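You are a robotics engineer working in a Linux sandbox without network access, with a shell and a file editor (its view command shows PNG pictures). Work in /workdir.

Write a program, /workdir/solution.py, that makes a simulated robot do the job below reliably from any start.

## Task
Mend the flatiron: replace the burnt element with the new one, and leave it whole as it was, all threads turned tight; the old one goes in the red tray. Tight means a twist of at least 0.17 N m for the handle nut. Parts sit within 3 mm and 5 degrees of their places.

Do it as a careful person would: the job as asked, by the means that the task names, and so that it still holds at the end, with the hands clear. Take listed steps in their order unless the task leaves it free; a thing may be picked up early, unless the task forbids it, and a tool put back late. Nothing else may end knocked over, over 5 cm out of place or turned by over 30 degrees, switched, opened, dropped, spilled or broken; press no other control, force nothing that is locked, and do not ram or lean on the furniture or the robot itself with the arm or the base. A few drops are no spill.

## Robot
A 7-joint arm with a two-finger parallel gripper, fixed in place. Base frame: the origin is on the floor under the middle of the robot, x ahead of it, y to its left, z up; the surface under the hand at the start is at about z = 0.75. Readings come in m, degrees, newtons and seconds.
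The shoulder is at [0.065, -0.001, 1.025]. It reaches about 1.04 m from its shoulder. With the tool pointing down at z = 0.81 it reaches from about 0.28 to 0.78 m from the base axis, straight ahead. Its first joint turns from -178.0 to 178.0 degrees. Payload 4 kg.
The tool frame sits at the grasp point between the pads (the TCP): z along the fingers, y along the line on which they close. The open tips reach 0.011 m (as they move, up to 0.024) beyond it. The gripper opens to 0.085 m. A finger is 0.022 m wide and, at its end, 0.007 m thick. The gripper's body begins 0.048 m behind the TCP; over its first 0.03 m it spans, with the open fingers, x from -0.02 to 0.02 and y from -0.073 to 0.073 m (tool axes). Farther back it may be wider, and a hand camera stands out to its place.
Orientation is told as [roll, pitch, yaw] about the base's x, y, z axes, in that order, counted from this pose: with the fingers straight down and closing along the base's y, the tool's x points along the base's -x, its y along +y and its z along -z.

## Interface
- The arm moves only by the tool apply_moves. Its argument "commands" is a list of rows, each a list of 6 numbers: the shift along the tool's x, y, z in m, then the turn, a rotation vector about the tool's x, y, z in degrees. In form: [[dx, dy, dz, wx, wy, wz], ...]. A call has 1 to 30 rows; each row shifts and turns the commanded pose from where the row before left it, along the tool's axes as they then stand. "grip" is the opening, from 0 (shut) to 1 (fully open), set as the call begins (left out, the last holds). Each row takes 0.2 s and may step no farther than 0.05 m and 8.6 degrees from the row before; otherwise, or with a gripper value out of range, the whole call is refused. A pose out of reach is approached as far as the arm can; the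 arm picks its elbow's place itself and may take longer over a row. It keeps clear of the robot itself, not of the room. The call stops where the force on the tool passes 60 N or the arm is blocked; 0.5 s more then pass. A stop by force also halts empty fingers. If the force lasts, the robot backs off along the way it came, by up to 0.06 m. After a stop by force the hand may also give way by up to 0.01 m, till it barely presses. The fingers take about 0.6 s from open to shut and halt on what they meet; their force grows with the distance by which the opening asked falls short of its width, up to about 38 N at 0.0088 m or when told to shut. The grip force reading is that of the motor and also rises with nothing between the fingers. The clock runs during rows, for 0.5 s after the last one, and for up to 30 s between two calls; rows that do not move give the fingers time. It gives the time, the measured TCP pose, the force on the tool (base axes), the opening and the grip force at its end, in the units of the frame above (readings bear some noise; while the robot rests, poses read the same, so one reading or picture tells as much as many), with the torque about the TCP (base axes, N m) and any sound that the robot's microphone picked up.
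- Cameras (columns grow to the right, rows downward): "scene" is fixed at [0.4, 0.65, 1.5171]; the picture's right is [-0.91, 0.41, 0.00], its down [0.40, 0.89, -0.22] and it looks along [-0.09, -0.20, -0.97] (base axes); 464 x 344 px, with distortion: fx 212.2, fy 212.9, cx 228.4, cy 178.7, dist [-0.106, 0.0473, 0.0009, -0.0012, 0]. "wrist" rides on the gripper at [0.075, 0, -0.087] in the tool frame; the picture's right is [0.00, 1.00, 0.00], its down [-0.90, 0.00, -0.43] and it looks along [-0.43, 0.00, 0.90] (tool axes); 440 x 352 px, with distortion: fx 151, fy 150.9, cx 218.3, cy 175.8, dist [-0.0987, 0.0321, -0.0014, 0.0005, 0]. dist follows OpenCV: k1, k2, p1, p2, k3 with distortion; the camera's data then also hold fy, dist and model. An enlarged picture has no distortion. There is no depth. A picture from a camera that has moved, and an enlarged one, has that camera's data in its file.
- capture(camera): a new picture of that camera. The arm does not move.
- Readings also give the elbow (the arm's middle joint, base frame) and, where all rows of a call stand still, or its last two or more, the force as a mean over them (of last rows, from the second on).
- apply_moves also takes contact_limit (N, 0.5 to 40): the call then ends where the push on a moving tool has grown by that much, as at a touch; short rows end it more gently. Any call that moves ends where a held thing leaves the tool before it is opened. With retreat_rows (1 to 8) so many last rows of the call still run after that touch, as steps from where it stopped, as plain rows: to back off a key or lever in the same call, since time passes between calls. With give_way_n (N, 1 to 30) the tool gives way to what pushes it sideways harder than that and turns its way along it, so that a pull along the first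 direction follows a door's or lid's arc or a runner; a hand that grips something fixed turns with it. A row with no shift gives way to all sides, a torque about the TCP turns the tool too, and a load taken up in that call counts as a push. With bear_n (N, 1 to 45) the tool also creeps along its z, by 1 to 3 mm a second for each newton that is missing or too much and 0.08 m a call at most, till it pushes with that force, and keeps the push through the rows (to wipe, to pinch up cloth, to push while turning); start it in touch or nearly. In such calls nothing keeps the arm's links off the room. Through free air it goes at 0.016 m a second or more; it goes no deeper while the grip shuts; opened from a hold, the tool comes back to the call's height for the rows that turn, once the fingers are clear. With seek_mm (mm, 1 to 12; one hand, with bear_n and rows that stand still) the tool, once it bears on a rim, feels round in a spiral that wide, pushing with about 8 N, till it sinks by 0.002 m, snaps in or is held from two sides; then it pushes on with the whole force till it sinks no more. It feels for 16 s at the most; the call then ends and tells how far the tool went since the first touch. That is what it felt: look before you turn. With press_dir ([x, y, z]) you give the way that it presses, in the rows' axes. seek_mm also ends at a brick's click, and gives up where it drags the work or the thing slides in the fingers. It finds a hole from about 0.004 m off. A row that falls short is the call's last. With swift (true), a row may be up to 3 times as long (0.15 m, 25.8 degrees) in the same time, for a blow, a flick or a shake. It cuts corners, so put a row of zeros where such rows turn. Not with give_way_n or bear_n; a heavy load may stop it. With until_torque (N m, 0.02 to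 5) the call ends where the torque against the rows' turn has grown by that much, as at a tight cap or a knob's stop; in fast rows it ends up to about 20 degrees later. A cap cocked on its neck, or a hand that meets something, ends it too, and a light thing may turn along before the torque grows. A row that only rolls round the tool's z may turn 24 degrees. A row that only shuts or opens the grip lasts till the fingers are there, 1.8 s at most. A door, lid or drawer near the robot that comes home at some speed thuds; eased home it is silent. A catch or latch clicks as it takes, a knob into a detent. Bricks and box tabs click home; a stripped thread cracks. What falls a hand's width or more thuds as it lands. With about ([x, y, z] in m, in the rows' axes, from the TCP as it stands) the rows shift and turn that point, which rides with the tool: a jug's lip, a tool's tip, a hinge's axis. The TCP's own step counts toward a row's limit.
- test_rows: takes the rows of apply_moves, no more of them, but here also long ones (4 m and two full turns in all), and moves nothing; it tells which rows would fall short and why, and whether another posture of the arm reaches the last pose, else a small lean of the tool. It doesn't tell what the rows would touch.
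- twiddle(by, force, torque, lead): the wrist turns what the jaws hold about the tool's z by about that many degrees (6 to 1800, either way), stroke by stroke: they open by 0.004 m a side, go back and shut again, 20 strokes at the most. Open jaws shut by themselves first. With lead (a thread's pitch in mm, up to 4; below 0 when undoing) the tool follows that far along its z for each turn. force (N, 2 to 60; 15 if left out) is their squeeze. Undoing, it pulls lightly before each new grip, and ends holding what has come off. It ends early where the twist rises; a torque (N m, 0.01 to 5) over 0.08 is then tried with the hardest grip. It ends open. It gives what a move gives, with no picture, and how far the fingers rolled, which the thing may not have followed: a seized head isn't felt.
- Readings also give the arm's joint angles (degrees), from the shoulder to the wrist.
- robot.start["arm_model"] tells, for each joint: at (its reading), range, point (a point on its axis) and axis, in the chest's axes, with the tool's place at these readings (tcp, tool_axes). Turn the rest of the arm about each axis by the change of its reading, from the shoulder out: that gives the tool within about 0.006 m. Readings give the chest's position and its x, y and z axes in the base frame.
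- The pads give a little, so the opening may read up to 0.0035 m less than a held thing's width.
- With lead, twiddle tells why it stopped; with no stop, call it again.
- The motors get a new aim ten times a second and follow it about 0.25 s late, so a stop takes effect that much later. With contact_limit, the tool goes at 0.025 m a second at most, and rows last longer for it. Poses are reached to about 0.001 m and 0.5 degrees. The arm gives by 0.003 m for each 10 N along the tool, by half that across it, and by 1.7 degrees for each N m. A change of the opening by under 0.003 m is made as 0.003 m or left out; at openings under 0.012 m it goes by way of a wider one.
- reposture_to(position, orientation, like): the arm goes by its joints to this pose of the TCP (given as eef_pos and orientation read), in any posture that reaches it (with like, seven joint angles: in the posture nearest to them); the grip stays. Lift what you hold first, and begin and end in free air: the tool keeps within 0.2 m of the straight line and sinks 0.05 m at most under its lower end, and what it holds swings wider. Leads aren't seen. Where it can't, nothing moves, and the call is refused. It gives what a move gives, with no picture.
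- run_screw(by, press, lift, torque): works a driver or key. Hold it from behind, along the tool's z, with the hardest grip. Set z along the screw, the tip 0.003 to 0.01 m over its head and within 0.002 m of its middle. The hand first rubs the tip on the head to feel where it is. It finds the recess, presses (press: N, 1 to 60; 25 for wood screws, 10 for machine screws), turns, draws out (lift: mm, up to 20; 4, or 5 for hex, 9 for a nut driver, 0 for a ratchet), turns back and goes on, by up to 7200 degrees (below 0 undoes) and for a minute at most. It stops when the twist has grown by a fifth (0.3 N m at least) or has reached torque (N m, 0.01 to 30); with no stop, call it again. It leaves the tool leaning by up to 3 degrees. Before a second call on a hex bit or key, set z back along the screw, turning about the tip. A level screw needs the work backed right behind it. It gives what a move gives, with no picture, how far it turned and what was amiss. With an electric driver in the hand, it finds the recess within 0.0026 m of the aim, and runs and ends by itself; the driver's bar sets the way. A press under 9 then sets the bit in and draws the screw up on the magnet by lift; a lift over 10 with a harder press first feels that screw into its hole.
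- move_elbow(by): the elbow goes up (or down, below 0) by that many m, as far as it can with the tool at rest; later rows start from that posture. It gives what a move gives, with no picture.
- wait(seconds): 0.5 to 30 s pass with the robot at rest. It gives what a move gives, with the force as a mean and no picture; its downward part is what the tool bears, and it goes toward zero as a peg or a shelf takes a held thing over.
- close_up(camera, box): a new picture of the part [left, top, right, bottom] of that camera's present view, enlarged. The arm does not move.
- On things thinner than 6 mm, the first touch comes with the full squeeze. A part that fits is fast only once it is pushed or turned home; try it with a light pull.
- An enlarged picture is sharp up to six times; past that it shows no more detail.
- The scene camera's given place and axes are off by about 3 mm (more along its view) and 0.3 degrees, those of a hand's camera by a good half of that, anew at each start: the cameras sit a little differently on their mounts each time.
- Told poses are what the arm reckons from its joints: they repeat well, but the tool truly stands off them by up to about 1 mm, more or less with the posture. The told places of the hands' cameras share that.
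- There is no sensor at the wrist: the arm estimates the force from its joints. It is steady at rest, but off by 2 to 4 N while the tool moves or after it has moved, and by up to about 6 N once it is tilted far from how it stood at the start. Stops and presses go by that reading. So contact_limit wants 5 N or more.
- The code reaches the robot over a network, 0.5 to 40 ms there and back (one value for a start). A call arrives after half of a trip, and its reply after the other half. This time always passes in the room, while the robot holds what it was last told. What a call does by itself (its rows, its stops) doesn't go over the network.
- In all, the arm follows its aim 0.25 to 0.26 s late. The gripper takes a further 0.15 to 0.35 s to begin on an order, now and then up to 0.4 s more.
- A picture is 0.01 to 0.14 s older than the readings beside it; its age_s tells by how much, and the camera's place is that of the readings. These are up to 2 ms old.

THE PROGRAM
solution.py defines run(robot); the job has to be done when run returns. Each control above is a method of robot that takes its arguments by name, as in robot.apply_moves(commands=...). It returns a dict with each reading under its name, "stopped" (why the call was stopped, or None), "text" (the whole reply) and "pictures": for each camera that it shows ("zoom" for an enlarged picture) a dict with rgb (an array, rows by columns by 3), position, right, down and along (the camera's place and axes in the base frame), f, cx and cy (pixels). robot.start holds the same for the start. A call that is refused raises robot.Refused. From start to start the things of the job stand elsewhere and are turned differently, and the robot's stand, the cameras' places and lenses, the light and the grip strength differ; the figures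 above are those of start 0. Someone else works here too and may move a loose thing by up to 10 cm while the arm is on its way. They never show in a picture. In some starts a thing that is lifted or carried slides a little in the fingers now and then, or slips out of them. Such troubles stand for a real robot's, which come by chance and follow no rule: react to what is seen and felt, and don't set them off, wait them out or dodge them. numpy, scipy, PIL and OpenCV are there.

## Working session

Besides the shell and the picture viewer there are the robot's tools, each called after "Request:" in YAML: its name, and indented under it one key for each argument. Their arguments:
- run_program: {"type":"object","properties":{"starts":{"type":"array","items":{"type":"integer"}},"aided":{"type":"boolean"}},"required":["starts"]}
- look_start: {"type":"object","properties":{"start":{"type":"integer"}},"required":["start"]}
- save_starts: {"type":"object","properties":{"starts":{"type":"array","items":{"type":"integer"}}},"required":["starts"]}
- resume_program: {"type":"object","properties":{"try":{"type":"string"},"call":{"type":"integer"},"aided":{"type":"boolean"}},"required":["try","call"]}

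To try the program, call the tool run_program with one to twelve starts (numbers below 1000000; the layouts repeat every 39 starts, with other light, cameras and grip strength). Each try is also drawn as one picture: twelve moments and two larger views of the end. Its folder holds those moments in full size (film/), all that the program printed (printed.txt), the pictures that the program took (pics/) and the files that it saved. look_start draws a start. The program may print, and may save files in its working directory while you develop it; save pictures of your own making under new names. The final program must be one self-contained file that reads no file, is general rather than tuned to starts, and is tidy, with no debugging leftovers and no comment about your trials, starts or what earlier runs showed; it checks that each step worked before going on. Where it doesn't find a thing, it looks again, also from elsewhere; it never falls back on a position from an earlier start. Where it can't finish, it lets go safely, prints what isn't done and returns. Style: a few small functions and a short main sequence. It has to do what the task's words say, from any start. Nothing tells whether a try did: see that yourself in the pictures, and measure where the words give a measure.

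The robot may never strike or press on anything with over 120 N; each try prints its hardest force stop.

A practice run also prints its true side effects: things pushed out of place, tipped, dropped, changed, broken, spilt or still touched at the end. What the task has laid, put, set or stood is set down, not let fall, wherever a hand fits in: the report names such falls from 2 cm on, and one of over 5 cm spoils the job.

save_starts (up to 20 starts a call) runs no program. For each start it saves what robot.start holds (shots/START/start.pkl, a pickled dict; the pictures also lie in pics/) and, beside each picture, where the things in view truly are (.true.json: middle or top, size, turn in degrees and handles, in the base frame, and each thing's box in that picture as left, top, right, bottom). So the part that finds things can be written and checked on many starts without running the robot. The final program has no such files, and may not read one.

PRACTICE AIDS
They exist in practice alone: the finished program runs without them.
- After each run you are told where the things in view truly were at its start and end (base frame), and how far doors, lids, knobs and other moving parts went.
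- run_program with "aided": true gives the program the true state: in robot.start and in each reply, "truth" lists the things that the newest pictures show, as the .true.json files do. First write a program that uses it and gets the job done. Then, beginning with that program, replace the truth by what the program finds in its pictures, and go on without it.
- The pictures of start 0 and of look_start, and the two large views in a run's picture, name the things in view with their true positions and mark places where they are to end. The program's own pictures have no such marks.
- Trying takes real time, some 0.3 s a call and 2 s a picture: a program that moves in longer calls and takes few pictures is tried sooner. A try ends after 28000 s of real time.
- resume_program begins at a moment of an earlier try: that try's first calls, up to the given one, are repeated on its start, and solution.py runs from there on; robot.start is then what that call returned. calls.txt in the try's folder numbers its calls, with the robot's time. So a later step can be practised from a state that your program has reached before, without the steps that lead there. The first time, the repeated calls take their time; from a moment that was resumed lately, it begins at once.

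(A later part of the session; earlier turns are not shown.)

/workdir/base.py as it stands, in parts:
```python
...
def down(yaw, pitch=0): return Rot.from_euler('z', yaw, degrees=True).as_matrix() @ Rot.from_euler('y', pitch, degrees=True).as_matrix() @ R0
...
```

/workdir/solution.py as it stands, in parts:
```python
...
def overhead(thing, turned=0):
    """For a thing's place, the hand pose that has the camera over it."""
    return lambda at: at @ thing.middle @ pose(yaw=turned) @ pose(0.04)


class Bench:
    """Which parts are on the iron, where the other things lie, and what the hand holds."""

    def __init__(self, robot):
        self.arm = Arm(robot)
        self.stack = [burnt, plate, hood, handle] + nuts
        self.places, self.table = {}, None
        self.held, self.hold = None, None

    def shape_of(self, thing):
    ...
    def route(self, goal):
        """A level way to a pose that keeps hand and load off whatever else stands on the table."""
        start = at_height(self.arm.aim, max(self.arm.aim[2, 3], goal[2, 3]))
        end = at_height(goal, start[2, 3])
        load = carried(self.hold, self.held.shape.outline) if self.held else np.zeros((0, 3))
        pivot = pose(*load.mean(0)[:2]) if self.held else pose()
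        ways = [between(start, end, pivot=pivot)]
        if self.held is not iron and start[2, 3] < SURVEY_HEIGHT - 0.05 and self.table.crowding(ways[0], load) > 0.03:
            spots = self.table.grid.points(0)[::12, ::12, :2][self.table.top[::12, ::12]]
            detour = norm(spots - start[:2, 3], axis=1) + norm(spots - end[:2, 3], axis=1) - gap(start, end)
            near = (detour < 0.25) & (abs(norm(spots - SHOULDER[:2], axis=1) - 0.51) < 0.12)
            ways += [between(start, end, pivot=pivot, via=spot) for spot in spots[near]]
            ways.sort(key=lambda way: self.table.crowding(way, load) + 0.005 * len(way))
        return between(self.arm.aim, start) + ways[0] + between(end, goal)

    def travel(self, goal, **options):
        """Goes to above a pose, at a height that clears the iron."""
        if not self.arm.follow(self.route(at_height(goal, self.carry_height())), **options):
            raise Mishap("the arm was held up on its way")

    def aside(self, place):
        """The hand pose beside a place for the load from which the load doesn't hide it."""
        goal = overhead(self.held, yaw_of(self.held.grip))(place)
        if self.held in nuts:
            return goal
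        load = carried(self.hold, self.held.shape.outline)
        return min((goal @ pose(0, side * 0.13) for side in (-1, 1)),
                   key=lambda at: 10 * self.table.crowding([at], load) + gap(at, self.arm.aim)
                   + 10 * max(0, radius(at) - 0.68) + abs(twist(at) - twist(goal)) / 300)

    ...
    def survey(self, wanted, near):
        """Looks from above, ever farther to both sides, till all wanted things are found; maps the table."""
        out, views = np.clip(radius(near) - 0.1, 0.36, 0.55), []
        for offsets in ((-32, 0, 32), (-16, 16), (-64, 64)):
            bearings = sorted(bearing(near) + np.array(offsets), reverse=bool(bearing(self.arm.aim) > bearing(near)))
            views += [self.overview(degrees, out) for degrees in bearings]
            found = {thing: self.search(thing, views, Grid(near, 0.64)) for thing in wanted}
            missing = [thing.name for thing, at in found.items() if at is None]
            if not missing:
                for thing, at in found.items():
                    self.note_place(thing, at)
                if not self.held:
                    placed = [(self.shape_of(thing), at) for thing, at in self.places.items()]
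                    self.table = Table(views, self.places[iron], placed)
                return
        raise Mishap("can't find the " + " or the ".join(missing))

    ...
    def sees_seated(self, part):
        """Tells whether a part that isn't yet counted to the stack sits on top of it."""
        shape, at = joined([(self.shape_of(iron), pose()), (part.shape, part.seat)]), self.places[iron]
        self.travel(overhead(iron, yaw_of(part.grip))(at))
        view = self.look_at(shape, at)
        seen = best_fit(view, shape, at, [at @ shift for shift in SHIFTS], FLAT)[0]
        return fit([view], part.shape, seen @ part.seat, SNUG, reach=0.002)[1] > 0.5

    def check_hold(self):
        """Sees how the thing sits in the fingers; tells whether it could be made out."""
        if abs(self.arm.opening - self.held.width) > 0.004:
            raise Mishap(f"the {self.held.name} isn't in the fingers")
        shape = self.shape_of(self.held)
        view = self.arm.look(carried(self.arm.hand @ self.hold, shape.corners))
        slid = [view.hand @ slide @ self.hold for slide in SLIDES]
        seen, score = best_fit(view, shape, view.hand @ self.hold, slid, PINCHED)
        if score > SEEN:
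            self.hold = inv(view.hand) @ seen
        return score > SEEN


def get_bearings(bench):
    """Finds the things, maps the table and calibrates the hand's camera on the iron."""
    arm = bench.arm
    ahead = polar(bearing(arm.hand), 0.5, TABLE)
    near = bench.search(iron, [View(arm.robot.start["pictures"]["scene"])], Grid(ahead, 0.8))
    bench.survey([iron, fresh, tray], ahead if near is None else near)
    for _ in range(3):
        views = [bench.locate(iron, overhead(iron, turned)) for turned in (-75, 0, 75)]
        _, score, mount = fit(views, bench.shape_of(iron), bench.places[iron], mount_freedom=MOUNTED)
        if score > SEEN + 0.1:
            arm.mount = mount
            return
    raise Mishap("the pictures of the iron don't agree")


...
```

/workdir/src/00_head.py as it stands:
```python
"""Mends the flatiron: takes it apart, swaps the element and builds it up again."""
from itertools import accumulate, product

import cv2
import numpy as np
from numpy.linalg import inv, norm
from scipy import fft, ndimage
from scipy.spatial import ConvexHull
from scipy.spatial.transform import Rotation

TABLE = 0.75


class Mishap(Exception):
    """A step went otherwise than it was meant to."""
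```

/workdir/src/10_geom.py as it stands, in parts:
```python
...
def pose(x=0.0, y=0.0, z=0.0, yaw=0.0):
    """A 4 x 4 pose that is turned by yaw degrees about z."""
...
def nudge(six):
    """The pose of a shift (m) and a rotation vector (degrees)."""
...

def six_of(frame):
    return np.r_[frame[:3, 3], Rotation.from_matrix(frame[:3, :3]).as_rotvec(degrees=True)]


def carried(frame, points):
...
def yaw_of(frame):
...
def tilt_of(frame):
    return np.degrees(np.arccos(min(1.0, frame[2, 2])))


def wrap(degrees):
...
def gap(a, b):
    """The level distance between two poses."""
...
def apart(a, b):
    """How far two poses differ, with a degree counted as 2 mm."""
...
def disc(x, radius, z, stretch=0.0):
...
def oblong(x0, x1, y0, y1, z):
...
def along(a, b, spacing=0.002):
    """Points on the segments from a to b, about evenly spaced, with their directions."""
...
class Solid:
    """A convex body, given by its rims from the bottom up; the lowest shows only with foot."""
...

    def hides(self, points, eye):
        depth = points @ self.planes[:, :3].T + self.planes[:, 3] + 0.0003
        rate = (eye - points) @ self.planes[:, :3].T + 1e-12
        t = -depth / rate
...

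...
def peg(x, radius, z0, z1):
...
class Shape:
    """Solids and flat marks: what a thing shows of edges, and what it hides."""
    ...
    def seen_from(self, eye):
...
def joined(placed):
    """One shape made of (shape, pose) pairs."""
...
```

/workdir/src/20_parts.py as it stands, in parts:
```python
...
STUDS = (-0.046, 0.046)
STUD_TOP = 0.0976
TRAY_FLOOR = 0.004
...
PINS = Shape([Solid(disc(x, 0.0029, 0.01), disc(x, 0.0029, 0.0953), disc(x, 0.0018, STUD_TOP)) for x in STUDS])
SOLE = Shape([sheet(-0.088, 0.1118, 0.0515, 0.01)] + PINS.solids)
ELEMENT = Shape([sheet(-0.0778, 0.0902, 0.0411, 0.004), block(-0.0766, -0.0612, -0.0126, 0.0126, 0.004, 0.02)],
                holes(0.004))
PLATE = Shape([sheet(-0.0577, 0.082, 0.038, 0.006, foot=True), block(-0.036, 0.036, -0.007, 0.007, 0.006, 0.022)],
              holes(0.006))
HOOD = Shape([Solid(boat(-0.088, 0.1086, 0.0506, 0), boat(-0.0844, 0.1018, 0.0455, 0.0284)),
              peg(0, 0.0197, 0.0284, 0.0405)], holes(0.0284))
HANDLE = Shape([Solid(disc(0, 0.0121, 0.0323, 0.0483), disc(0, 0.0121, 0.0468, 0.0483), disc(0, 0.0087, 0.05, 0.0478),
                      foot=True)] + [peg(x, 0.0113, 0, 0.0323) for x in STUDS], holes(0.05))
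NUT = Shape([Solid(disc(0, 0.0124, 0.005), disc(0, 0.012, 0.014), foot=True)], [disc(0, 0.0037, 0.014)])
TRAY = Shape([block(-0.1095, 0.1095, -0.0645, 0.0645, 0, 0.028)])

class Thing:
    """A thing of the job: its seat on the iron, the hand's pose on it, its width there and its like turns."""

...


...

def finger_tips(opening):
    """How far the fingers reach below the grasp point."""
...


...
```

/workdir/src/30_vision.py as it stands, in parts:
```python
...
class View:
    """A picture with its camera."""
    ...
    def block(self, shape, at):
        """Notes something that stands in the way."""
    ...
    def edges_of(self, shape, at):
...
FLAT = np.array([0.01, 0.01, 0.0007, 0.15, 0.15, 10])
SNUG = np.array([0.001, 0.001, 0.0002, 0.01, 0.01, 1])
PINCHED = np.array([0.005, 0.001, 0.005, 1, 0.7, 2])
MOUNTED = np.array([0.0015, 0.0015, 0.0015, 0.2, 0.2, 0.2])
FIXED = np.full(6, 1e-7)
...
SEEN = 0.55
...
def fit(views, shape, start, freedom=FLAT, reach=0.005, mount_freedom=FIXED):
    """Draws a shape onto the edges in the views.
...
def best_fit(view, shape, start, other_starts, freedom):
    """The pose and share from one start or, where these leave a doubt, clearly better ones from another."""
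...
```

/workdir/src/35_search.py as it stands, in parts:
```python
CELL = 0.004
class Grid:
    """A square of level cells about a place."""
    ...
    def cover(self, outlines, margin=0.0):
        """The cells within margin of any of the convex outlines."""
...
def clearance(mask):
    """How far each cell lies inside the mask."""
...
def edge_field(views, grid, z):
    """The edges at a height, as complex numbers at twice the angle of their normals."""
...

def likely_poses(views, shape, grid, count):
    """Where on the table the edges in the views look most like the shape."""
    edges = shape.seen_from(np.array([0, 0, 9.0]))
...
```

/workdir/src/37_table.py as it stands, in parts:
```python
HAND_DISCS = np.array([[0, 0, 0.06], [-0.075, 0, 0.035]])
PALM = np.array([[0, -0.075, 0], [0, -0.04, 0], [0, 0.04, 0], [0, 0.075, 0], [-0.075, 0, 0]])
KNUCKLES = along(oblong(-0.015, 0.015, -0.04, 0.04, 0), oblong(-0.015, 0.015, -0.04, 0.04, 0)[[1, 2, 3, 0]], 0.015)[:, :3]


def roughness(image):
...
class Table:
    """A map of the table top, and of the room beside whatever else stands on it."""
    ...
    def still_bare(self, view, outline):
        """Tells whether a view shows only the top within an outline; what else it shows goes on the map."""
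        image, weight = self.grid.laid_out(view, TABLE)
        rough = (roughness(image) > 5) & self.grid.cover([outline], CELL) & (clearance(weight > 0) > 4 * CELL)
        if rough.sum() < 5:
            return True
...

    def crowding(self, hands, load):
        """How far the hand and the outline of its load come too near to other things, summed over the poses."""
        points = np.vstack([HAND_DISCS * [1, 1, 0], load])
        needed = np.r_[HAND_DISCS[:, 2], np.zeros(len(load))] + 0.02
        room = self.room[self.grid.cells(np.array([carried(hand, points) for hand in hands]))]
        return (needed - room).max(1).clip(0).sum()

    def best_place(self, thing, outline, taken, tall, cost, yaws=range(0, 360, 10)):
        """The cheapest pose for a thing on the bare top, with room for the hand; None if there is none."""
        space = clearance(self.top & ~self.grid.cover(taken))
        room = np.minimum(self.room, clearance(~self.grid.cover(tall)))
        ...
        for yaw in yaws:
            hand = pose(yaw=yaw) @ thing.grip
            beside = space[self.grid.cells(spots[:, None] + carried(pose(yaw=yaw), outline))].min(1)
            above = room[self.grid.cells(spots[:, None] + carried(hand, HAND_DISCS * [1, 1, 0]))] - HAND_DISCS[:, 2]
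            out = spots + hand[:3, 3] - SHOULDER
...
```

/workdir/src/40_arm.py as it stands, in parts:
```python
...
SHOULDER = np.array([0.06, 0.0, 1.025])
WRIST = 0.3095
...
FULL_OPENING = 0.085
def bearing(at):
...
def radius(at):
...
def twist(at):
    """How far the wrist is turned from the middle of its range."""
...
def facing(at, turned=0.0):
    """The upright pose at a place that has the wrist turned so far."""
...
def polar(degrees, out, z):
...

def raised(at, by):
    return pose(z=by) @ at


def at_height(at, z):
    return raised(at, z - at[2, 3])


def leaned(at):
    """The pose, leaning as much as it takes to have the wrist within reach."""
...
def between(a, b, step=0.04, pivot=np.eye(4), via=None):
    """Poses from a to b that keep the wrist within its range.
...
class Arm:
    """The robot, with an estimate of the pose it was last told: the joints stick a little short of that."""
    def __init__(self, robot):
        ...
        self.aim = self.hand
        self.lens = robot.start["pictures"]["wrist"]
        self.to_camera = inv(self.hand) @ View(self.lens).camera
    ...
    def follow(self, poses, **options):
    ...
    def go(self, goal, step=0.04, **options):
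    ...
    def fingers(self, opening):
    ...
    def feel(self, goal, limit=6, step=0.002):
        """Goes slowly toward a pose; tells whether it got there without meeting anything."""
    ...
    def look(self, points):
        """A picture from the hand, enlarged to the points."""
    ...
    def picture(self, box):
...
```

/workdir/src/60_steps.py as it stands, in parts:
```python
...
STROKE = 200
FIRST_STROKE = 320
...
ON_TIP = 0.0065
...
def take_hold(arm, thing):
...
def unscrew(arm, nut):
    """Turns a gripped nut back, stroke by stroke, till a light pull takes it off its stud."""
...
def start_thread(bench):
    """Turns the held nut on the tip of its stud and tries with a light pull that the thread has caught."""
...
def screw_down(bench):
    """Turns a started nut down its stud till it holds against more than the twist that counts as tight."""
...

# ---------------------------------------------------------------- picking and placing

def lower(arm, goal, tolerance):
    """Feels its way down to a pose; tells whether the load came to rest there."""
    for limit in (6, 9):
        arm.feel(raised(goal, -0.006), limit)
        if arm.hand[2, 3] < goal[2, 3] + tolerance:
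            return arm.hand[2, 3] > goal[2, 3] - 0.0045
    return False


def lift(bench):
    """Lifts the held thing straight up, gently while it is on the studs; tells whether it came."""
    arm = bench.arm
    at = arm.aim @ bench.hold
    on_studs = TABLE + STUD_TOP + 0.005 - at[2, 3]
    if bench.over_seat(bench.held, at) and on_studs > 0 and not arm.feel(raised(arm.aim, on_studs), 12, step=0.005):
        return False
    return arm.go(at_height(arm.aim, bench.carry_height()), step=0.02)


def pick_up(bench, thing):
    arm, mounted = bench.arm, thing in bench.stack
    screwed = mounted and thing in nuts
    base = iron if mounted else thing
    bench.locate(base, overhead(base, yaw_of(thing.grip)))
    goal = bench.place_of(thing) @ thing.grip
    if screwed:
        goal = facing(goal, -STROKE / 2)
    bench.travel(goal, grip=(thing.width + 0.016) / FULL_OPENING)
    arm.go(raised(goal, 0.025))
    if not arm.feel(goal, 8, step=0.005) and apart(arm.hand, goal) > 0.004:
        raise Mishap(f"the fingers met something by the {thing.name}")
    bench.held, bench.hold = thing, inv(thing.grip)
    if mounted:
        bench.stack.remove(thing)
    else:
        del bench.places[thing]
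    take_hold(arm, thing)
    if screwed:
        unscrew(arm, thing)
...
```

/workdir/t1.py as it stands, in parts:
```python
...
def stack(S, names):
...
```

View /workdir/view/a.png

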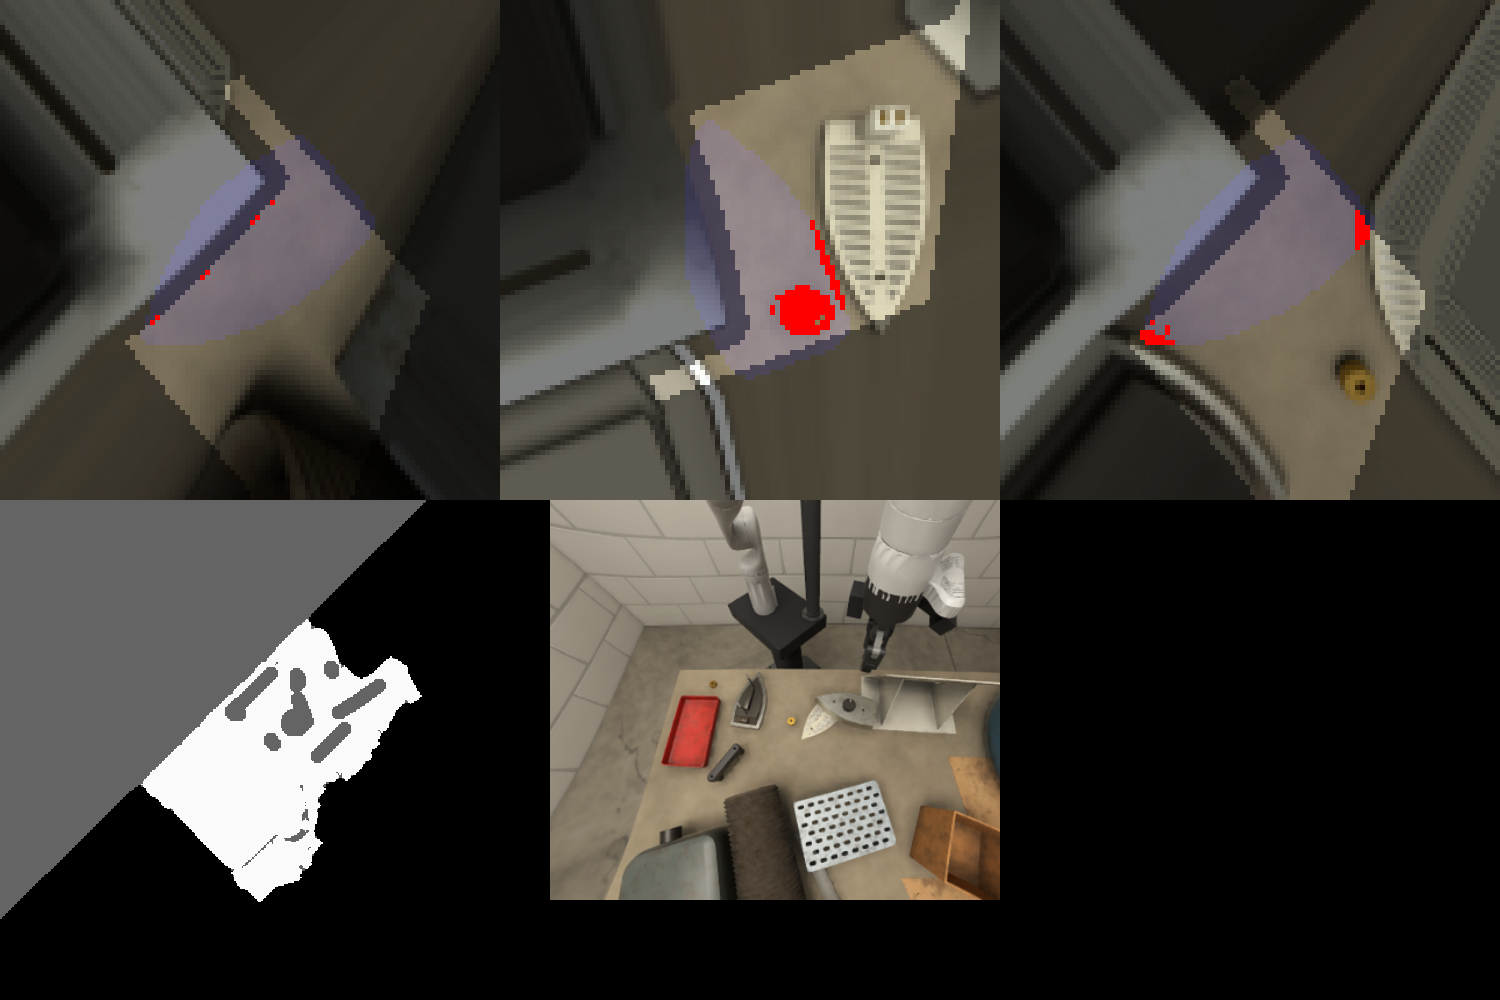

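```bash
cd /workdir && cp -r src src_old2 && python3 - <<'E'
def sub(p,a,b,n=1):
    s=open(p).read(); assert a in s,(p,a); open(p,'w').write(s.replace(a,b,n))
G='src/10_geom.py'; P='src/20_parts.py'; V='src/30_vision.py'; Q='src/35_search.py'; T='src/37_table.py'; A='src/40_arm.py'
sub('src/00_head.py','from itertools import accumulate, product','from functools import cache\nfrom itertools import accumulate, chain, product')
sub(G,'''def six_of(frame):''','''def tipped(about_x=0.0, about_y=0.0):
    return nudge(np.r_[0, 0, 0, about_x, about_y, 0])


def raised(at, by):
    return pose(z=by) @ at


def at_height(at, z):
    return raised(at, z - at[2, 3])


def six_of(frame):''')
sub(A,'''def raised(at, by):
    return pose(z=by) @ at


def at_height(at, z):
    return raised(at, z - at[2, 3])


''','')
sub(G,"np.arccos(min(1.0, frame[2, 2]))","np.arccos(np.clip(frame[2, 2], -1, 1))")
sub(G,'''    def hides(self, points, eye):
        return np.any(''','''    def lowest(self, at):
        return carried(at, self.corners)[:, 2].min()

    def hides(self, points, eye):
        return np.any(''')
sub(P,'''NUT = Shape([Solid(disc(0, 0.0124, 0.005), disc(0, 0.012, 0.014), foot=True)], [disc(0, 0.0037, 0.014)])''',
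'''NUT = Shape([Solid(disc(0, 0.0124, 0.005), disc(0, 0.012, 0.014), foot=True), peg(0, 0.0072, 0, 0.005)],
            [disc(0, 0.0037, z) for z in (0, 0.014)])''')
s=open(P).read(); i=s.index('class Thing:'); j=s.index('def finger_tips')
s=s[:i]+'''LEAN = 60
ASKEW = [pose()] + [tipped(tilt * np.cos(way), tilt * np.sin(way))
                    for tilt, count in ((12, 6), (24, 10), (36, 14)) for way in np.arange(count) * 2 * np.pi / count]
RESTS = [tipped(degrees) for degrees in (0, 90, 180)]


def turning_grips(places):
    """Grips across an upright cylinder by which it is set up from its side, or laid there from its head."""
    return [pose(x, 0, z, 90) @ tipped(0, pitch) @ pose(z=back)
            for x in places for z, pitch, back in ((0.011, LEAN, 0.02), (0.0023, LEAN + 90, 0.0185))]


class Thing:
    """A thing of the job.

    It has a seat on the iron, a pose of the hand on it and a width there, turns that leave it
    looking the same, attitudes in which it may land after a fall and further grips for those.
    """

    def __init__(self, name, shape, seat=None, grip=None, width=None, turns=(0,), attitudes=ASKEW, grips=()):
        self.name, self.shape, self.seat, self.grip, self.width = name, shape, seat, grip, width
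        self.turns, self.attitudes, self.grips = turns, attitudes, [grip, *grips]
        self.middle = pose(*(shape.corners.min(0) + shape.corners.max(0)) / 2)


iron = Thing("iron", SOLE, None, pose(z=0.0975), 0.024)
tray = Thing("red tray", TRAY, turns=(0, 180))
burnt, fresh = (Thing(name, ELEMENT, pose(z=0.01), pose(-0.073, 0, 0.031, 180), 0.0255)
                for name in ("burnt element", "new element"))
plate = Thing("pressure plate", PLATE, pose(z=0.014), pose(z=0.033), 0.014)
hood = Thing("hood", HOOD, pose(z=0.0105), pose(z=0.054), 0.04)
handle = Thing("handle", HANDLE, pose(z=0.039), pose(z=0.0585), 0.024, (0, 180),
               [tilt @ rest for rest in RESTS for tilt in ASKEW], turning_grips(STUDS))
nuts = [Thing(name, NUT, pose(x, 0, 0.089), pose(z=0.03), 0.0245, range(-180, 180, 5),
              [tipped(degrees) for degrees in range(0, 181, 45)], turning_grips([0]))
        for name, x in zip(("rear nut", "front nut"), STUDS)]


'''+s[j:]
s=s.rstrip()+'''


def intrusion(points, opening):
    """How far points in the hand's frame lie in the way of its fingers, knuckles, palm or camera as it comes down."""
    half, tip = opening / 2, finger_tips(opening)
    boxes = [(-0.011, 0.011, half + 0.012, -tip), (-0.021, 0.021, half + 0.025, 0.037 - tip),
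             (-0.021, 0.021, 0.075, 0.048), (-0.04, 0.04, 0.045, 0.075), (-0.1, 0, 0.03, 0.065)]
    x, y, z = points.T
    return max(np.min([x - x0, x1 - x, y1 - abs(y), z - z0], axis=0).max() for x0, x1, y1, z0 in boxes)


'''
open(P,'w').write(s)
sub(V,"MOUNTED = np","LOOSE = np.array([0.01, 0.01, 0.01, 8, 8, 8])\nMOUNTED = np")
s=open(Q).read(); i=s.index('def likely_poses')
s=s[:i]+'''def likely_poses(views, shape, grid, attitudes, lifts):
    """Where the edges in the views look most like the shape, in one of the attitudes, so many cm over the table."""
    field = cache(lambda level: fft.fft2(edge_field(views, grid, TABLE + 0.01 * level)))
    yaws = np.arange(0, 360, 6)
    turns, found = np.exp(1j * np.radians(yaws))[:, None], []
    for attitude in attitudes:
        attitude = raised(attitude, -shape.lowest(attitude))
        edges = shape.seen_from(9 * attitude[2, :3])
        points, ways = carried(attitude, edges[:, :3]), edges[:, 3:] @ attitude[:2, :3].T @ [1, 1j]
        levels, stamps = (points[:, 2] / 0.01).round(), {}
        for level in np.unique(levels[abs(ways) > 0.3]):
            spots = (turns * (points[levels == level, :2] @ [1, 1j]) / CELL).round()
            stamp = np.zeros((len(yaws), *grid.shape), np.complex64)
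            np.add.at(stamp, (yaws[:, None] // 6, spots.real.astype(int), spots.imag.astype(int)),
                      -(turns * ways[levels == level]) ** 2)
            stamps[level] = fft.fft2(stamp).conj()
        for lift in lifts:
            likeness = fft.ifft2(sum(field(level + lift) * stamp for level, stamp in stamps.items())).real
            best = likeness.max(0)
            peaks = np.argwhere((best == ndimage.maximum_filter(best, 9)) & (best > 0.5 * best.max()))
            found += [(best[i, j], pose(*grid.corner + CELL * np.array([i, j]), TABLE + 0.01 * lift,
                                        yaws[likeness[:, i, j].argmax()]) @ attitude) for i, j in peaks]
    return [at for _, at in sorted(found, key=lambda peak: -peak[0])]


'''
open(Q,'w').write(s)
sub(T,'''HAND_DISCS = np.array([[0, 0, 0.06], [-0.075, 0, 0.035]])
PALM = np.array([[0, -0.075, 0], [0, -0.04, 0], [0, 0.04, 0], [0, 0.075, 0], [-0.075, 0, 0]])
KNUCKLES = along(oblong(-0.015, 0.015, -0.04, 0.04, 0), oblong(-0.015, 0.015, -0.04, 0.04, 0)[[1, 2, 3, 0]], 0.015)[:, :3]
''','''HAND_BALLS = np.array([[0, 0, 0.02], [-0.075, 0, 0.087], [0, 0, 0.1], [0, 0, 0.2]])
HAND_RADII = np.array([0.06, 0.035, 0.06, 0.05])
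KNUCKLES = np.array(list(product((-0.015, 0.015), np.linspace(-0.04, 0.04, 6), [0])))
''')
sub(T,'''        rough = (roughness(image) > 5) & self.grid.cover([outline], CELL) & (clearance(weight > 0) > 4 * CELL)
        if rough.sum() < 5:''','''        rough = (roughness(image) > 8) & self.grid.cover([outline]) & (clearance(weight > 0) > 4 * CELL)
        if rough.sum() < 8:''')
sub(T,'''        points = np.vstack([HAND_DISCS * [1, 1, 0], load])
        needed = np.r_[HAND_DISCS[:, 2], np.zeros(len(load))] + 0.02
''','''        points = np.vstack([HAND_BALLS, *load])
        needed = np.r_[HAND_RADII, np.zeros(len(load))] + 0.02
''')
sub(T,"def crowding(self, hands, load):","def crowding(self, hands, load=()):")
sub(T,'''    def best_place(self, thing, outline, taken, tall, cost, yaws=range(0, 360, 10)):
        """The cheapest pose for a thing on the bare top, with room for the hand; None if there is none."""
''','''    def best_place(self, grip, outline, taken, tall, cost, yaws=range(0, 360, 10)):
        """The cheapest pose for an outline on the bare top, with room for the hand; None if there is none."""
        outline = np.vstack([outline.mean(0) + share * (outline - outline.mean(0)) for share in (1, 0.6, 0.2)])
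''')
sub(T,"hand = pose(yaw=yaw) @ thing.grip","hand = pose(yaw=yaw) @ grip")
sub(T,"carried(hand, HAND_DISCS * [1, 1, 0]))] - HAND_DISCS[:, 2]","carried(hand, HAND_BALLS))] - HAND_RADII")
E
cat > src/50_bench.py <<'E'
# ---------------------------------------------------------------- knowing where things are

OVER_IRON = TABLE + 0.118
LOOK_HEIGHT = TABLE + 0.16
OVER_ALL = TABLE + 0.28
SURVEY_HEIGHT = TABLE + 0.4
JAW_ROOM = 0.016
SHIFTS = [pose(x, y) for x, y in product((-0.008, 0, 0.008), repeat=2)]
SLIDES = [nudge(np.r_[x, 0, z, 0, pitch, 0])
          for x, z, pitch in product((-0.007, 0, 0.007), (-0.007, 0, 0.007), range(-16, 17, 4))]


def overhead(thing, turned=0):
    """For a thing's place, the hand pose that has the camera over it."""
    return lambda at: at @ thing.middle @ pose(yaw=turned) @ pose(0.04)


def lies_level(at):
    return tilt_of(at) < 1 and at[2, 3] < TABLE + TRAY_FLOOR + 0.001


class Bench:
    """Which parts are on the iron, where the other things lie, and what the hand holds."""

    def __init__(self, robot):
        self.arm = Arm(robot)
        self.stack = [burnt, plate, hood, handle] + nuts
        self.places, self.table = {}, None
        self.held, self.hold = None, None

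    def shape_of(self, thing):
        if thing is not iron:
            return thing.shape
        return joined([(SOLE, pose())] + [(part.shape, part.seat) for part in self.stack])

    def place_of(self, thing):
        return self.places[iron] @ thing.seat if thing in self.stack else self.places[thing]

    def outlines(self, things):
        return [carried(self.places[thing], thing.shape.corners) for thing in things]

    def over_seat(self, thing, at):
        return thing is not iron and gap(at, self.places[iron] @ thing.seat) < 0.02

    def in_tray(self, thing, at):
        if thing is tray or tray not in self.places:
            return False
        return np.all(abs(carried(inv(self.places[tray]) @ at, thing.shape.corners)[:, :2]) < TRAY.corners.max(0)[:2])

    def note_place(self, thing, at, level=False):
        """Notes a thing's pose, squarely on the table or in the tray if it is about so or known to be level."""
        before, floor = self.places.get(thing, at), TABLE + TRAY_FLOOR * self.in_tray(thing, at)
        at = min((at @ pose(yaw=turn) for turn in thing.turns), key=lambda turned: -turned[:3, 0] @ before[:3, 0])
        axis = np.cross([0, 0, 1], at[2, :3])
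        square = at @ nudge(np.r_[0, 0, 0, axis / (norm(axis) + 1e-9) * ((tilt_of(at) + 45) % 90 - 45)])
        square = raised(square, floor - thing.shape.lowest(square))
        off = norm(carried(square - at, thing.shape.corners), axis=1).max()
        self.places[thing] = square if level or off < 0.003 else at

    def best_grip(self, thing):
        """The grip on a loose thing that has the hand most nearly upright and clear of all else."""
        at, opening = self.places[thing], thing.width + JAW_ROOM
        others = np.vstack([carried(place, self.shape_of(other).edges[:, :3])
                            for other, place in self.places.items() if other is not thing])
        top = Grid(at, 0.2).points(TABLE).reshape(-1, 3)

        def price(option):
            hand = at @ pose(yaw=option[0]) @ option[1]
            return (tilt_of(hand) / 50 + 3 * abs(hand[2, 1]) + abs(twist(hand)) / 1000 + abs(option[0]) / 500
                    + 100 * max(0, intrusion(carried(inv(hand), others), opening) + 0.008)
                    + 100 * max(0, intrusion(carried(inv(hand), top), opening))
                    + 5 * self.table.crowding([hand]) + apart(hand, leaned(hand)) * 50)
        turn, grip = min(product(thing.turns, thing.grips), key=price)
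        self.places[thing] = at @ pose(yaw=turn)
        return grip

    def carry_height(self, hand):
        """The height at which a hand that is turned so keeps its load over the iron."""
        if self.held is None:
            return LOOK_HEIGHT
        return hand[2, 3] + (TABLE + 0.003 if self.held is iron else OVER_IRON) - self.held.shape.lowest(hand @ self.hold)

    def route(self, goal):
        """A level way to a pose that keeps hand and load off whatever else stands on the table."""
        start = at_height(self.arm.aim, max(self.arm.aim[2, 3], goal[2, 3]))
        end = at_height(goal, start[2, 3])
        load = carried(self.hold, self.held.shape.outline) if self.held else ()
        pivot = pose(*load.mean(0)[:2]) if self.held else pose()
        ways = [between(start, end, pivot=pivot)]
        if start[2, 3] < OVER_ALL - 0.01 and self.table.crowding(ways[0], load) > 0.03:
            spots = self.table.grid.points(0)[::12, ::12, :2][self.table.top[::12, ::12]]
            detour = norm(spots - start[:2, 3], axis=1) + norm(spots - end[:2, 3], axis=1) - gap(start, end)
            near = (detour < 0.25) & (abs(norm(spots - SHOULDER[:2], axis=1) - 0.51) < 0.12)
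            ways += [between(start, end, pivot=pivot, via=spot) for spot in spots[near]]
            ways.sort(key=lambda way: self.table.crowding(way, load) + 0.005 * len(way))
        return between(self.arm.aim, start) + ways[0] + between(end, goal)

    def travel(self, goal, **options):
        """Goes to a pose, or to as far above it as clears the iron."""
        if not self.arm.follow(self.route(at_height(goal, max(goal[2, 3], self.carry_height(goal)))), **options):
            raise Mishap("the arm was held up on its way")

    def aside(self, place):
        """The hand pose beside a place for the load from which the load doesn't hide it."""
        goal = overhead(self.held, yaw_of(self.held.grip))(place)
        if self.held in nuts:
            return goal
        load = carried(self.hold, self.held.shape.outline)
        return min((goal @ pose(0, side * 0.13) for side in (-1, 1)),
                   key=lambda at: 10 * self.table.crowding([at], load) + gap(at, self.arm.aim)
                   + 10 * max(0, radius(at) - 0.68) + abs(twist(at) - twist(goal)) / 300)

    def with_load(self, view):
        if self.held:
            view.block(self.held.shape, view.hand @ self.hold)
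        return view

    def look_at(self, shape, at):
        return self.with_load(self.arm.look(carried(at, shape.corners)))

    def overviews(self, near):
        """Ever more views of the table from above, ever farther to both sides."""
        arm, views = self.arm, []
        rows, columns = arm.lens["rgb"].shape[:2]
        for offsets in ((-32, 0, 32), (-16, 16), (-64, 64)):
            for degrees in sorted(bearing(near) + np.array(offsets), reverse=bool(bearing(arm.aim) > bearing(near))):
                move = arm.go if self.held else arm.swing
                arm.go(at_height(arm.aim, SURVEY_HEIGHT))
                move(polar(degrees, np.clip(radius(near) - 0.1, 0.36, 0.55), SURVEY_HEIGHT) @ tipped(0, 10))
                views.append(self.with_load(arm.picture([columns * 0.16, 0, columns * 0.84, rows * 0.68])))
            yield views

    def search(self, thing, views, grid, fallen=False):
        """The poses in which the views show a thing, the best first and leaving out its twin."""
        shape, found = self.shape_of(thing), []
        twins = [self.place_of(other) for other in (*self.places, *self.stack)
                 if other is not thing and other.shape is thing.shape and iron in self.places]
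        attitudes, lifts, freedom = (thing.attitudes, (0, 1, 2, 4, 6, 8), LOOSE) if fallen else ([pose()], [0], FLAT)
        starts = [at for at in likely_poses(views, shape, grid, attitudes, lifts)
                  if all(gap(at @ thing.middle, twin @ thing.middle) > 0.02 for twin in twins)]
        for start in starts[:40 if fallen else 6]:
            at, score, _ = fit(views, shape, fit(views, shape, start, freedom, reach=0.008)[0], freedom)
            if score > SEEN and shape.lowest(at) > TABLE - 0.008:
                found.append(((score - 0.5) * sum(len(view.edges_of(shape, at)) for view in views), at))
        return [at for _, at in sorted(found, key=lambda entry: -entry[0])]

    def guesses(self, thing, fallen=False):
        """Where a lost thing may be, going by ever more views from above."""
        for views in self.overviews(self.places[iron]):
            grid, tried = Grid(self.places[thing], 0.32 if len(views) < 4 else 0.48), []
            for at in self.search(thing, views, grid, fallen):
                if len(tried) < 3 and all(gap(at, other) > 0.04 for other in tried):
                    tried.append(at)
                    yield at

    def glance(self, thing, at):
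        """Looks for a thing from where the hand is; gives the view if it lies level at about that place."""
        shape = self.shape_of(thing)
        view = self.look_at(shape, at)
        seen, score = best_fit(view, shape, at, [at @ shift for shift in SHIFTS], FLAT)
        if score < SEEN:
            return None
        if thing is iron and not set(nuts) <= set(self.stack):
            for part in self.stack:
                view.block(part.shape, seen @ part.seat)
            seen = fit([view], PINS, seen, SNUG, reach=0.0015)[0]
        self.note_place(thing, seen, level=True)
        return view

    def locate(self, thing, stand):
        """Finds the iron or the tray exactly, from the hand pose that stand gives for its place."""
        for at in chain([self.places[thing]], self.guesses(thing)):
            self.travel(stand(at))
            view = self.glance(thing, at)
            if view:
                return view
        raise Mishap(f"can't find the {thing.name}")

    def examine(self, part, at):
        """Looks at a place from three sides; tells whether the part lies about there, in whatever attitude."""
        middle, views = facing(at_height(at @ part.middle, OVER_ALL)), []
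        for x, y in ((0, -0.12), (0.1, 0), (0, 0.12)):
            self.travel(middle @ pose(x, y))
            views.append(self.look_at(part.shape, at))
        for seen in self.search(part, views, Grid(at, 0.16), fallen=True)[:1]:
            if fit(views, part.shape, seen, LOOSE)[1] > SEEN + 0.05:
                self.note_place(part, seen)
                return True
        return False

    def find(self, part):
        """Finds a loose part exactly, also one that has fallen or was moved."""
        at = self.places[part]
        if lies_level(at):
            self.travel(overhead(part, yaw_of(part.grip))(at))
            if self.glance(part, at):
                return
        if not any(self.examine(part, guess) for guess in self.guesses(part, fallen=True)):
            raise Mishap(f"can't find the {part.name}")

    def sees_seated(self, part):
        """Tells whether a part that isn't yet counted to the stack sits on top of it."""
        shape, at = joined([(self.shape_of(iron), pose()), (part.shape, part.seat)]), self.places[iron]
        self.travel(overhead(iron, yaw_of(part.grip))(at))
        view = self.look_at(shape, at)
        seen = best_fit(view, shape, at, [at @ shift for shift in SHIFTS], FLAT)[0]
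        return fit([view], part.shape, seen @ part.seat, SNUG, reach=0.002)[1] > 0.5

    def check_hold(self):
        """Sees how the thing sits in the fingers; tells whether it could be made out."""
        if abs(self.arm.opening - self.held.width) > 0.004:
            raise Mishap(f"the {self.held.name} isn't in the fingers")
        view = self.arm.look(carried(self.arm.hand @ self.hold, self.held.shape.corners))
        slid = [view.hand @ slide @ self.hold for slide in SLIDES]
        seen, score = best_fit(view, self.held.shape, view.hand @ self.hold, slid, PINCHED)
        if score > SEEN:
            self.hold = inv(view.hand) @ seen
        return score > SEEN


def survey(bench):
    """Finds the iron, the new element and the tray, and maps the table."""
    ahead = polar(bearing(bench.arm.hand), 0.5, TABLE)
    scene = View(bench.arm.robot.start["pictures"]["scene"])
    near = (bench.search(iron, [scene], Grid(ahead, 0.8)) + [ahead])[0]
    for views in bench.overviews(near):
        found = {thing: bench.search(thing, views, Grid(near, 0.64)) for thing in (iron, fresh, tray)}
        if all(found.values()):
            for thing, poses in found.items():
                bench.note_place(thing, poses[0], level=True)
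            placed = [(bench.shape_of(thing), at) for thing, at in bench.places.items()]
            bench.table = Table(views, bench.places[iron], placed)
            return
    raise Mishap("can't find the " + " or the ".join(thing.name for thing in found if not found[thing]))


def calibrate(bench):
    """Learns from three views of the iron how the hand's camera truly sits."""
    for _ in range(3):
        views = [bench.locate(iron, overhead(iron, turned)) for turned in (-75, 0, 75)]
        _, score, mount = fit(views, bench.shape_of(iron), bench.places[iron], mount_freedom=MOUNTED)
        if score > SEEN + 0.1:
            bench.arm.mount = mount
            return
    raise Mishap("the pictures of the iron don't agree")


E
python3 - <<'E'
s=open('/workdir/src/60_steps.py').read()
i=s.index('# ---------------------------------------------------------------- picking and placing')
s=s[:i]+'''# ---------------------------------------------------------------- picking and placing

def lower(arm, goal, tolerance):
    """Feels its way down to a pose; tells whether the load came to rest there."""
    for limit in (6, 9):
        arm.feel(raised(goal, -0.006), limit)
        if arm.hand[2, 3] < goal[2, 3] + tolerance:
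            return arm.hand[2, 3] > goal[2, 3] - 0.0045
    return False


def lift(bench):
    """Lifts the held thing straight up, gently while it may be on the studs; tells whether it came."""
    arm, at = bench.arm, bench.arm.aim @ bench.hold
    on_studs = TABLE + STUD_TOP + 0.005 - bench.held.shape.lowest(at)
    by_iron = bench.held is not iron and gap(at, bench.places[iron]) < 0.1 and at[2, 3] > TABLE + 0.005
    if by_iron and on_studs > 0 and not arm.feel(raised(arm.aim, on_studs), 12, step=0.005):
        return False
    return arm.go(at_height(arm.aim, bench.carry_height(arm.aim)), step=0.02)


def pick_up(bench, thing):
    arm, mounted = bench.arm, thing in bench.stack
    screwed = mounted and thing in nuts
    if mounted or thing is iron:
        bench.locate(iron, overhead(iron, yaw_of(thing.grip)))
        grip = thing.grip
    else:
        bench.find(thing)
        grip = bench.best_grip(thing)
    goal = bench.place_of(thing) @ grip
    if screwed:
        goal = facing(goal, -STROKE / 2)
    above = goal @ pose(z=0.025 if tilt_of(goal) < 1 else 0.07)
    bench.travel(above, grip=(thing.width + JAW_ROOM) / FULL_OPENING)
    arm.go(above)
    if not arm.feel(goal, 8, step=0.005) and apart(arm.hand, goal) > 0.005:
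        arm.go(above)
        raise Mishap(f"the fingers met something by the {thing.name}")
    bench.held, bench.hold = thing, inv(grip)
    if mounted:
        bench.stack.remove(thing)
    else:
        del bench.places[thing]
    take_hold(arm, thing)
    if screwed:
        unscrew(arm, thing)
    if not lift(bench):
        raise Mishap(f"the {thing.name} didn't come up")


def let_go(bench):
    """Opens and draws the hand back, and notes where that leaves the thing: on its seat or under the hand."""
    arm, thing, at = bench.arm, bench.held, bench.arm.hand @ bench.hold
    arm.fingers(arm.opening + 0.014)
    bench.held = None
    bench.note_place(thing, at)
    back = arm.aim @ pose(z=0.04)
    arm.follow(between(arm.aim, back, 0.02) + between(back, at_height(back, max(back[2, 3], LOOK_HEIGHT))))
    if bench.over_seat(thing, at) and bench.sees_seated(thing):
        del bench.places[thing]
        bench.stack.append(thing)


def set_down(bench, goal):
    """Lowers the hand to a pose at which its load meets the table, and lets go."""
    bench.travel(goal)
    bench.arm.go(raised(goal, 0.03))
    if not lower(bench.arm, goal, 0.008):
        raise Mishap(f"the {bench.held.name} didn't come to rest where it should")
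    let_go(bench)


def lay(bench, place):
    """Sets the held part down level at a place and sees where it lies."""
    part = bench.held
    bench.travel(place @ inv(bench.hold))
    bench.check_hold()
    set_down(bench, place @ inv(bench.hold))
    bench.places[part] = place
    bench.find(part)


def turn_up(bench):
    """Sets down a part that was picked up lying, a quarter turn nearer to upright."""
    part, grip = bench.held, tipped(0, LEAN)
    grip = raised(grip, -part.shape.lowest(grip @ bench.hold))
    outline = np.vstack([carried(grip @ bench.hold, part.shape.corners), carried(grip, KNUCKLES)])
    taken = bench.outlines(bench.places)

    def cost(spots, yaw):
        wrists = [norm(spots + (pose(yaw=yaw) @ tipped(0, lean))[:3, 2] * WRIST - SHOULDER, axis=1)
                  for lean in (LEAN, LEAN - 90)]
        return 20 * (abs(np.array(wrists) - 0.52) - 0.17).clip(0).sum(0)
    place = bench.table.best_place(grip, outline, taken, taken, cost)
    if place is None:
        raise Mishap(f"no room to turn the {part.name} up")
    set_down(bench, place @ grip)


def parking_place(bench, part):
    """A place on the bare top for a part that leaves room for the larger ones that have yet to come off."""
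    taken, tall, home = bench.outlines(bench.places), bench.outlines([iron]), bench.places[iron][:3, 3]
    waiting = bench.stack[1:] if burnt in bench.stack else []
    for thing in sorted([part] + waiting, key=lambda thing: -len(thing.shape.outline)):
        outline = np.vstack([thing.shape.outline, carried(thing.grip, KNUCKLES)])
        place = bench.table.best_place(thing.grip, outline, taken, tall, lambda spots, _: norm(spots - home, axis=1) / 3)
        if place is None:
            raise Mishap(f"no room to lay the {thing.name} down")
        if thing is part:
            return place
        taken.append(carried(place, outline))


def park(bench):
    lay(bench, parking_place(bench, bench.held))


def lay_in_tray(bench):
    def inside(at):
        return min((at @ pose(yaw=turn) @ pose(-0.012, 0, TRAY_FLOOR) for turn in tray.turns),
                   key=lambda place: radius(place @ burnt.grip))
    bench.locate(tray, lambda at: bench.aside(inside(at)))
    lay(bench, inside(bench.places[tray]))
    bench.locate(tray, overhead(tray, wrap(yaw_of(bench.arm.aim) - yaw_of(bench.places[tray]))))
    if not bench.in_tray(burnt, bench.places[burnt]):
        raise Mishap("the burnt element isn't in the tray")


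def thread_on(bench, offset):
    """Lowers the held part over the studs; tells whether it got down to its seat."""
    arm, part = bench.arm, bench.held

    def seat(at):
        return raised(facing(at @ part.seat, FIRST_STROKE / 2), ON_TIP) if part in nuts else at @ part.seat
    bench.locate(iron, lambda at: bench.aside(seat(at)))
    bench.travel(seat(bench.places[iron]) @ inv(bench.hold))
    if not bench.check_hold():
        return False
    goal, hold = seat(bench.places[iron]) @ offset @ inv(bench.hold), bench.hold
    tips = raised(goal, TABLE + STUD_TOP - (goal @ hold)[2, 3])
    arm.go(raised(tips, 0.008))
    if part not in nuts:
        if not arm.feel(raised(tips, -0.008)) or not bench.check_hold() or apart(hold, bench.hold) > 0.005:
            return False
    return lower(arm, goal, 0.003)


def put_on(bench):
    part = bench.held
    for offset in (pose(), pose(), pose(0.0012), pose(-0.0012), pose(0, 0.0012), pose(0, -0.0012)):
        if thread_on(bench, offset):
            break
        if not lift(bench):
            raise Mishap(f"the {part.name} is stuck on the studs")
    else:
        park(bench)
        raise Mishap(f"the {part.name} doesn't go over the studs")
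    if part in nuts:
        start_thread(bench)
        screw_down(bench)
    let_go(bench)
    if part not in bench.stack:
        raise Mishap(f"the {part.name} isn't on its seat")


def leave_hold(bench):
    """Lets go of whatever is in the fingers, once it rests on something, and lifts the hand."""
    arm = bench.arm
    if bench.held:
        if arm.opening > 0.003:
            arm.feel(raised(arm.aim, TABLE - 0.005 - bench.held.shape.lowest(arm.aim @ bench.hold)), step=0.004)
        let_go(bench)
    arm.go(at_height(arm.aim, max(arm.aim[2, 3], LOOK_HEIGHT)))


def transfer(bench, thing, put):
    """Picks a thing up and puts it away; after a mishap it goes on from wherever the thing then is."""
    for attempt in range(12):
        try:
            gripped = bench.held and abs(bench.arm.opening - thing.width) < 0.004
            if attempt and not (gripped and lift(bench)):
                leave_hold(bench)
            if bench.held is None:
                pick_up(bench, thing)
            if tilt_of(bench.hold) > 40:
                turn_up(bench)
                continue
            if thing is not iron:
                bench.check_hold()
            return put(bench)
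        except Mishap as mishap:
            print(mishap)
    raise Mishap(f"gave up on the {thing.name}")


def take_off(bench, part):
    """Takes a part off the iron and lays it by, at a place that is first seen to be still bare."""
    for _ in range(4):
        place = parking_place(bench, part)
        bench.travel(overhead(part, yaw_of(part.grip))(place))
        view = bench.look_at(part.shape, place)
        for thing, at in bench.places.items():
            view.block(bench.shape_of(thing), at)
        if bench.table.still_bare(view, carried(place, part.shape.outline)):
            break
    transfer(bench, part, park)


def slide_iron(bench, place):
    def slide(bench):
        bench.arm.go(raised(place @ iron.grip, 0.003), step=0.004)
        let_go(bench)
        bench.locate(iron, overhead(iron))
        if gap(bench.places[iron], place) > 0.008:
            raise Mishap("the iron didn't slide to its place")
    transfer(bench, iron, slide)


def place_within_reach(bench):
    """Where the iron has to stand for the hand to work upright all over it; None if it stands so already."""
    at = bench.places[iron]
    if max(radius(at @ part.seat @ part.grip) for part in bench.stack) < 0.695:
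        return None
    taken = bench.outlines(thing for thing in bench.places if thing is not iron)

    def cost(spots, yaw):
        rear = norm((spots + (pose(yaw=yaw) @ burnt.grip)[:3, 3] - SHOULDER)[:, :2], axis=1)
        return 2 * norm(spots - at[:3, 3], axis=1) + abs(wrap(yaw - yaw_of(at))) / 100 + 100 * (rear - 0.685).clip(0)
    return bench.table.best_place(iron.grip, SOLE.outline, taken, [], cost, yaw_of(at) + np.arange(-20, 21, 5))


'''
open('/workdir/src/60_steps.py','w').write(s)
E
cat > src/90_main.py <<'E'
# ---------------------------------------------------------------- the job

def plan(bench):
    """The steps of the job, each as its words, the function that does it and what that is given."""
    steps = [(f"take the {part.name} off", take_off, part) for part in (*nuts, handle, hood, plate)]
    steps += [("lay the burnt element in the red tray", transfer, burnt, lay_in_tray)]
    steps += [(f"put the {part.name} on", transfer, part, put_on) for part in (fresh, plate, hood, handle, *nuts)]
    home, nearer = bench.places[iron], place_within_reach(bench)
    if nearer is None:
        return steps
    return [("slide the iron within reach", slide_iron, nearer), *steps, ("slide the iron back", slide_iron, home)]


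def withdraw(bench):
    """Sets down what the hand may still hold and takes the hand clear."""
    for step in ([park] if bench.held not in (None, iron) else []) + [leave_hold]:
        try:
            step(bench)
        except Mishap as mishap:
            print(mishap)
    bench.arm.go(at_height(bench.arm.aim, OVER_ALL))


def run(robot):
    bench, steps = Bench(robot), [("the whole job",)]
    try:
        survey(bench)
        calibrate(bench)
        steps = plan(bench)
        while steps:
            _, step, *arguments = steps[0]
            step(bench, *arguments)
            steps.pop(0)
        print("The iron is mended.")
    except (Mishap, robot.Refused) as reason:
        print(f"Stopped: {reason}. Not done: {'; '.join(step[0] for step in steps)}.")
    withdraw(bench)
E
python3 build.py; python3 -c "import solution"; wc -l solution.py
```

```text
1289 solution.py
```

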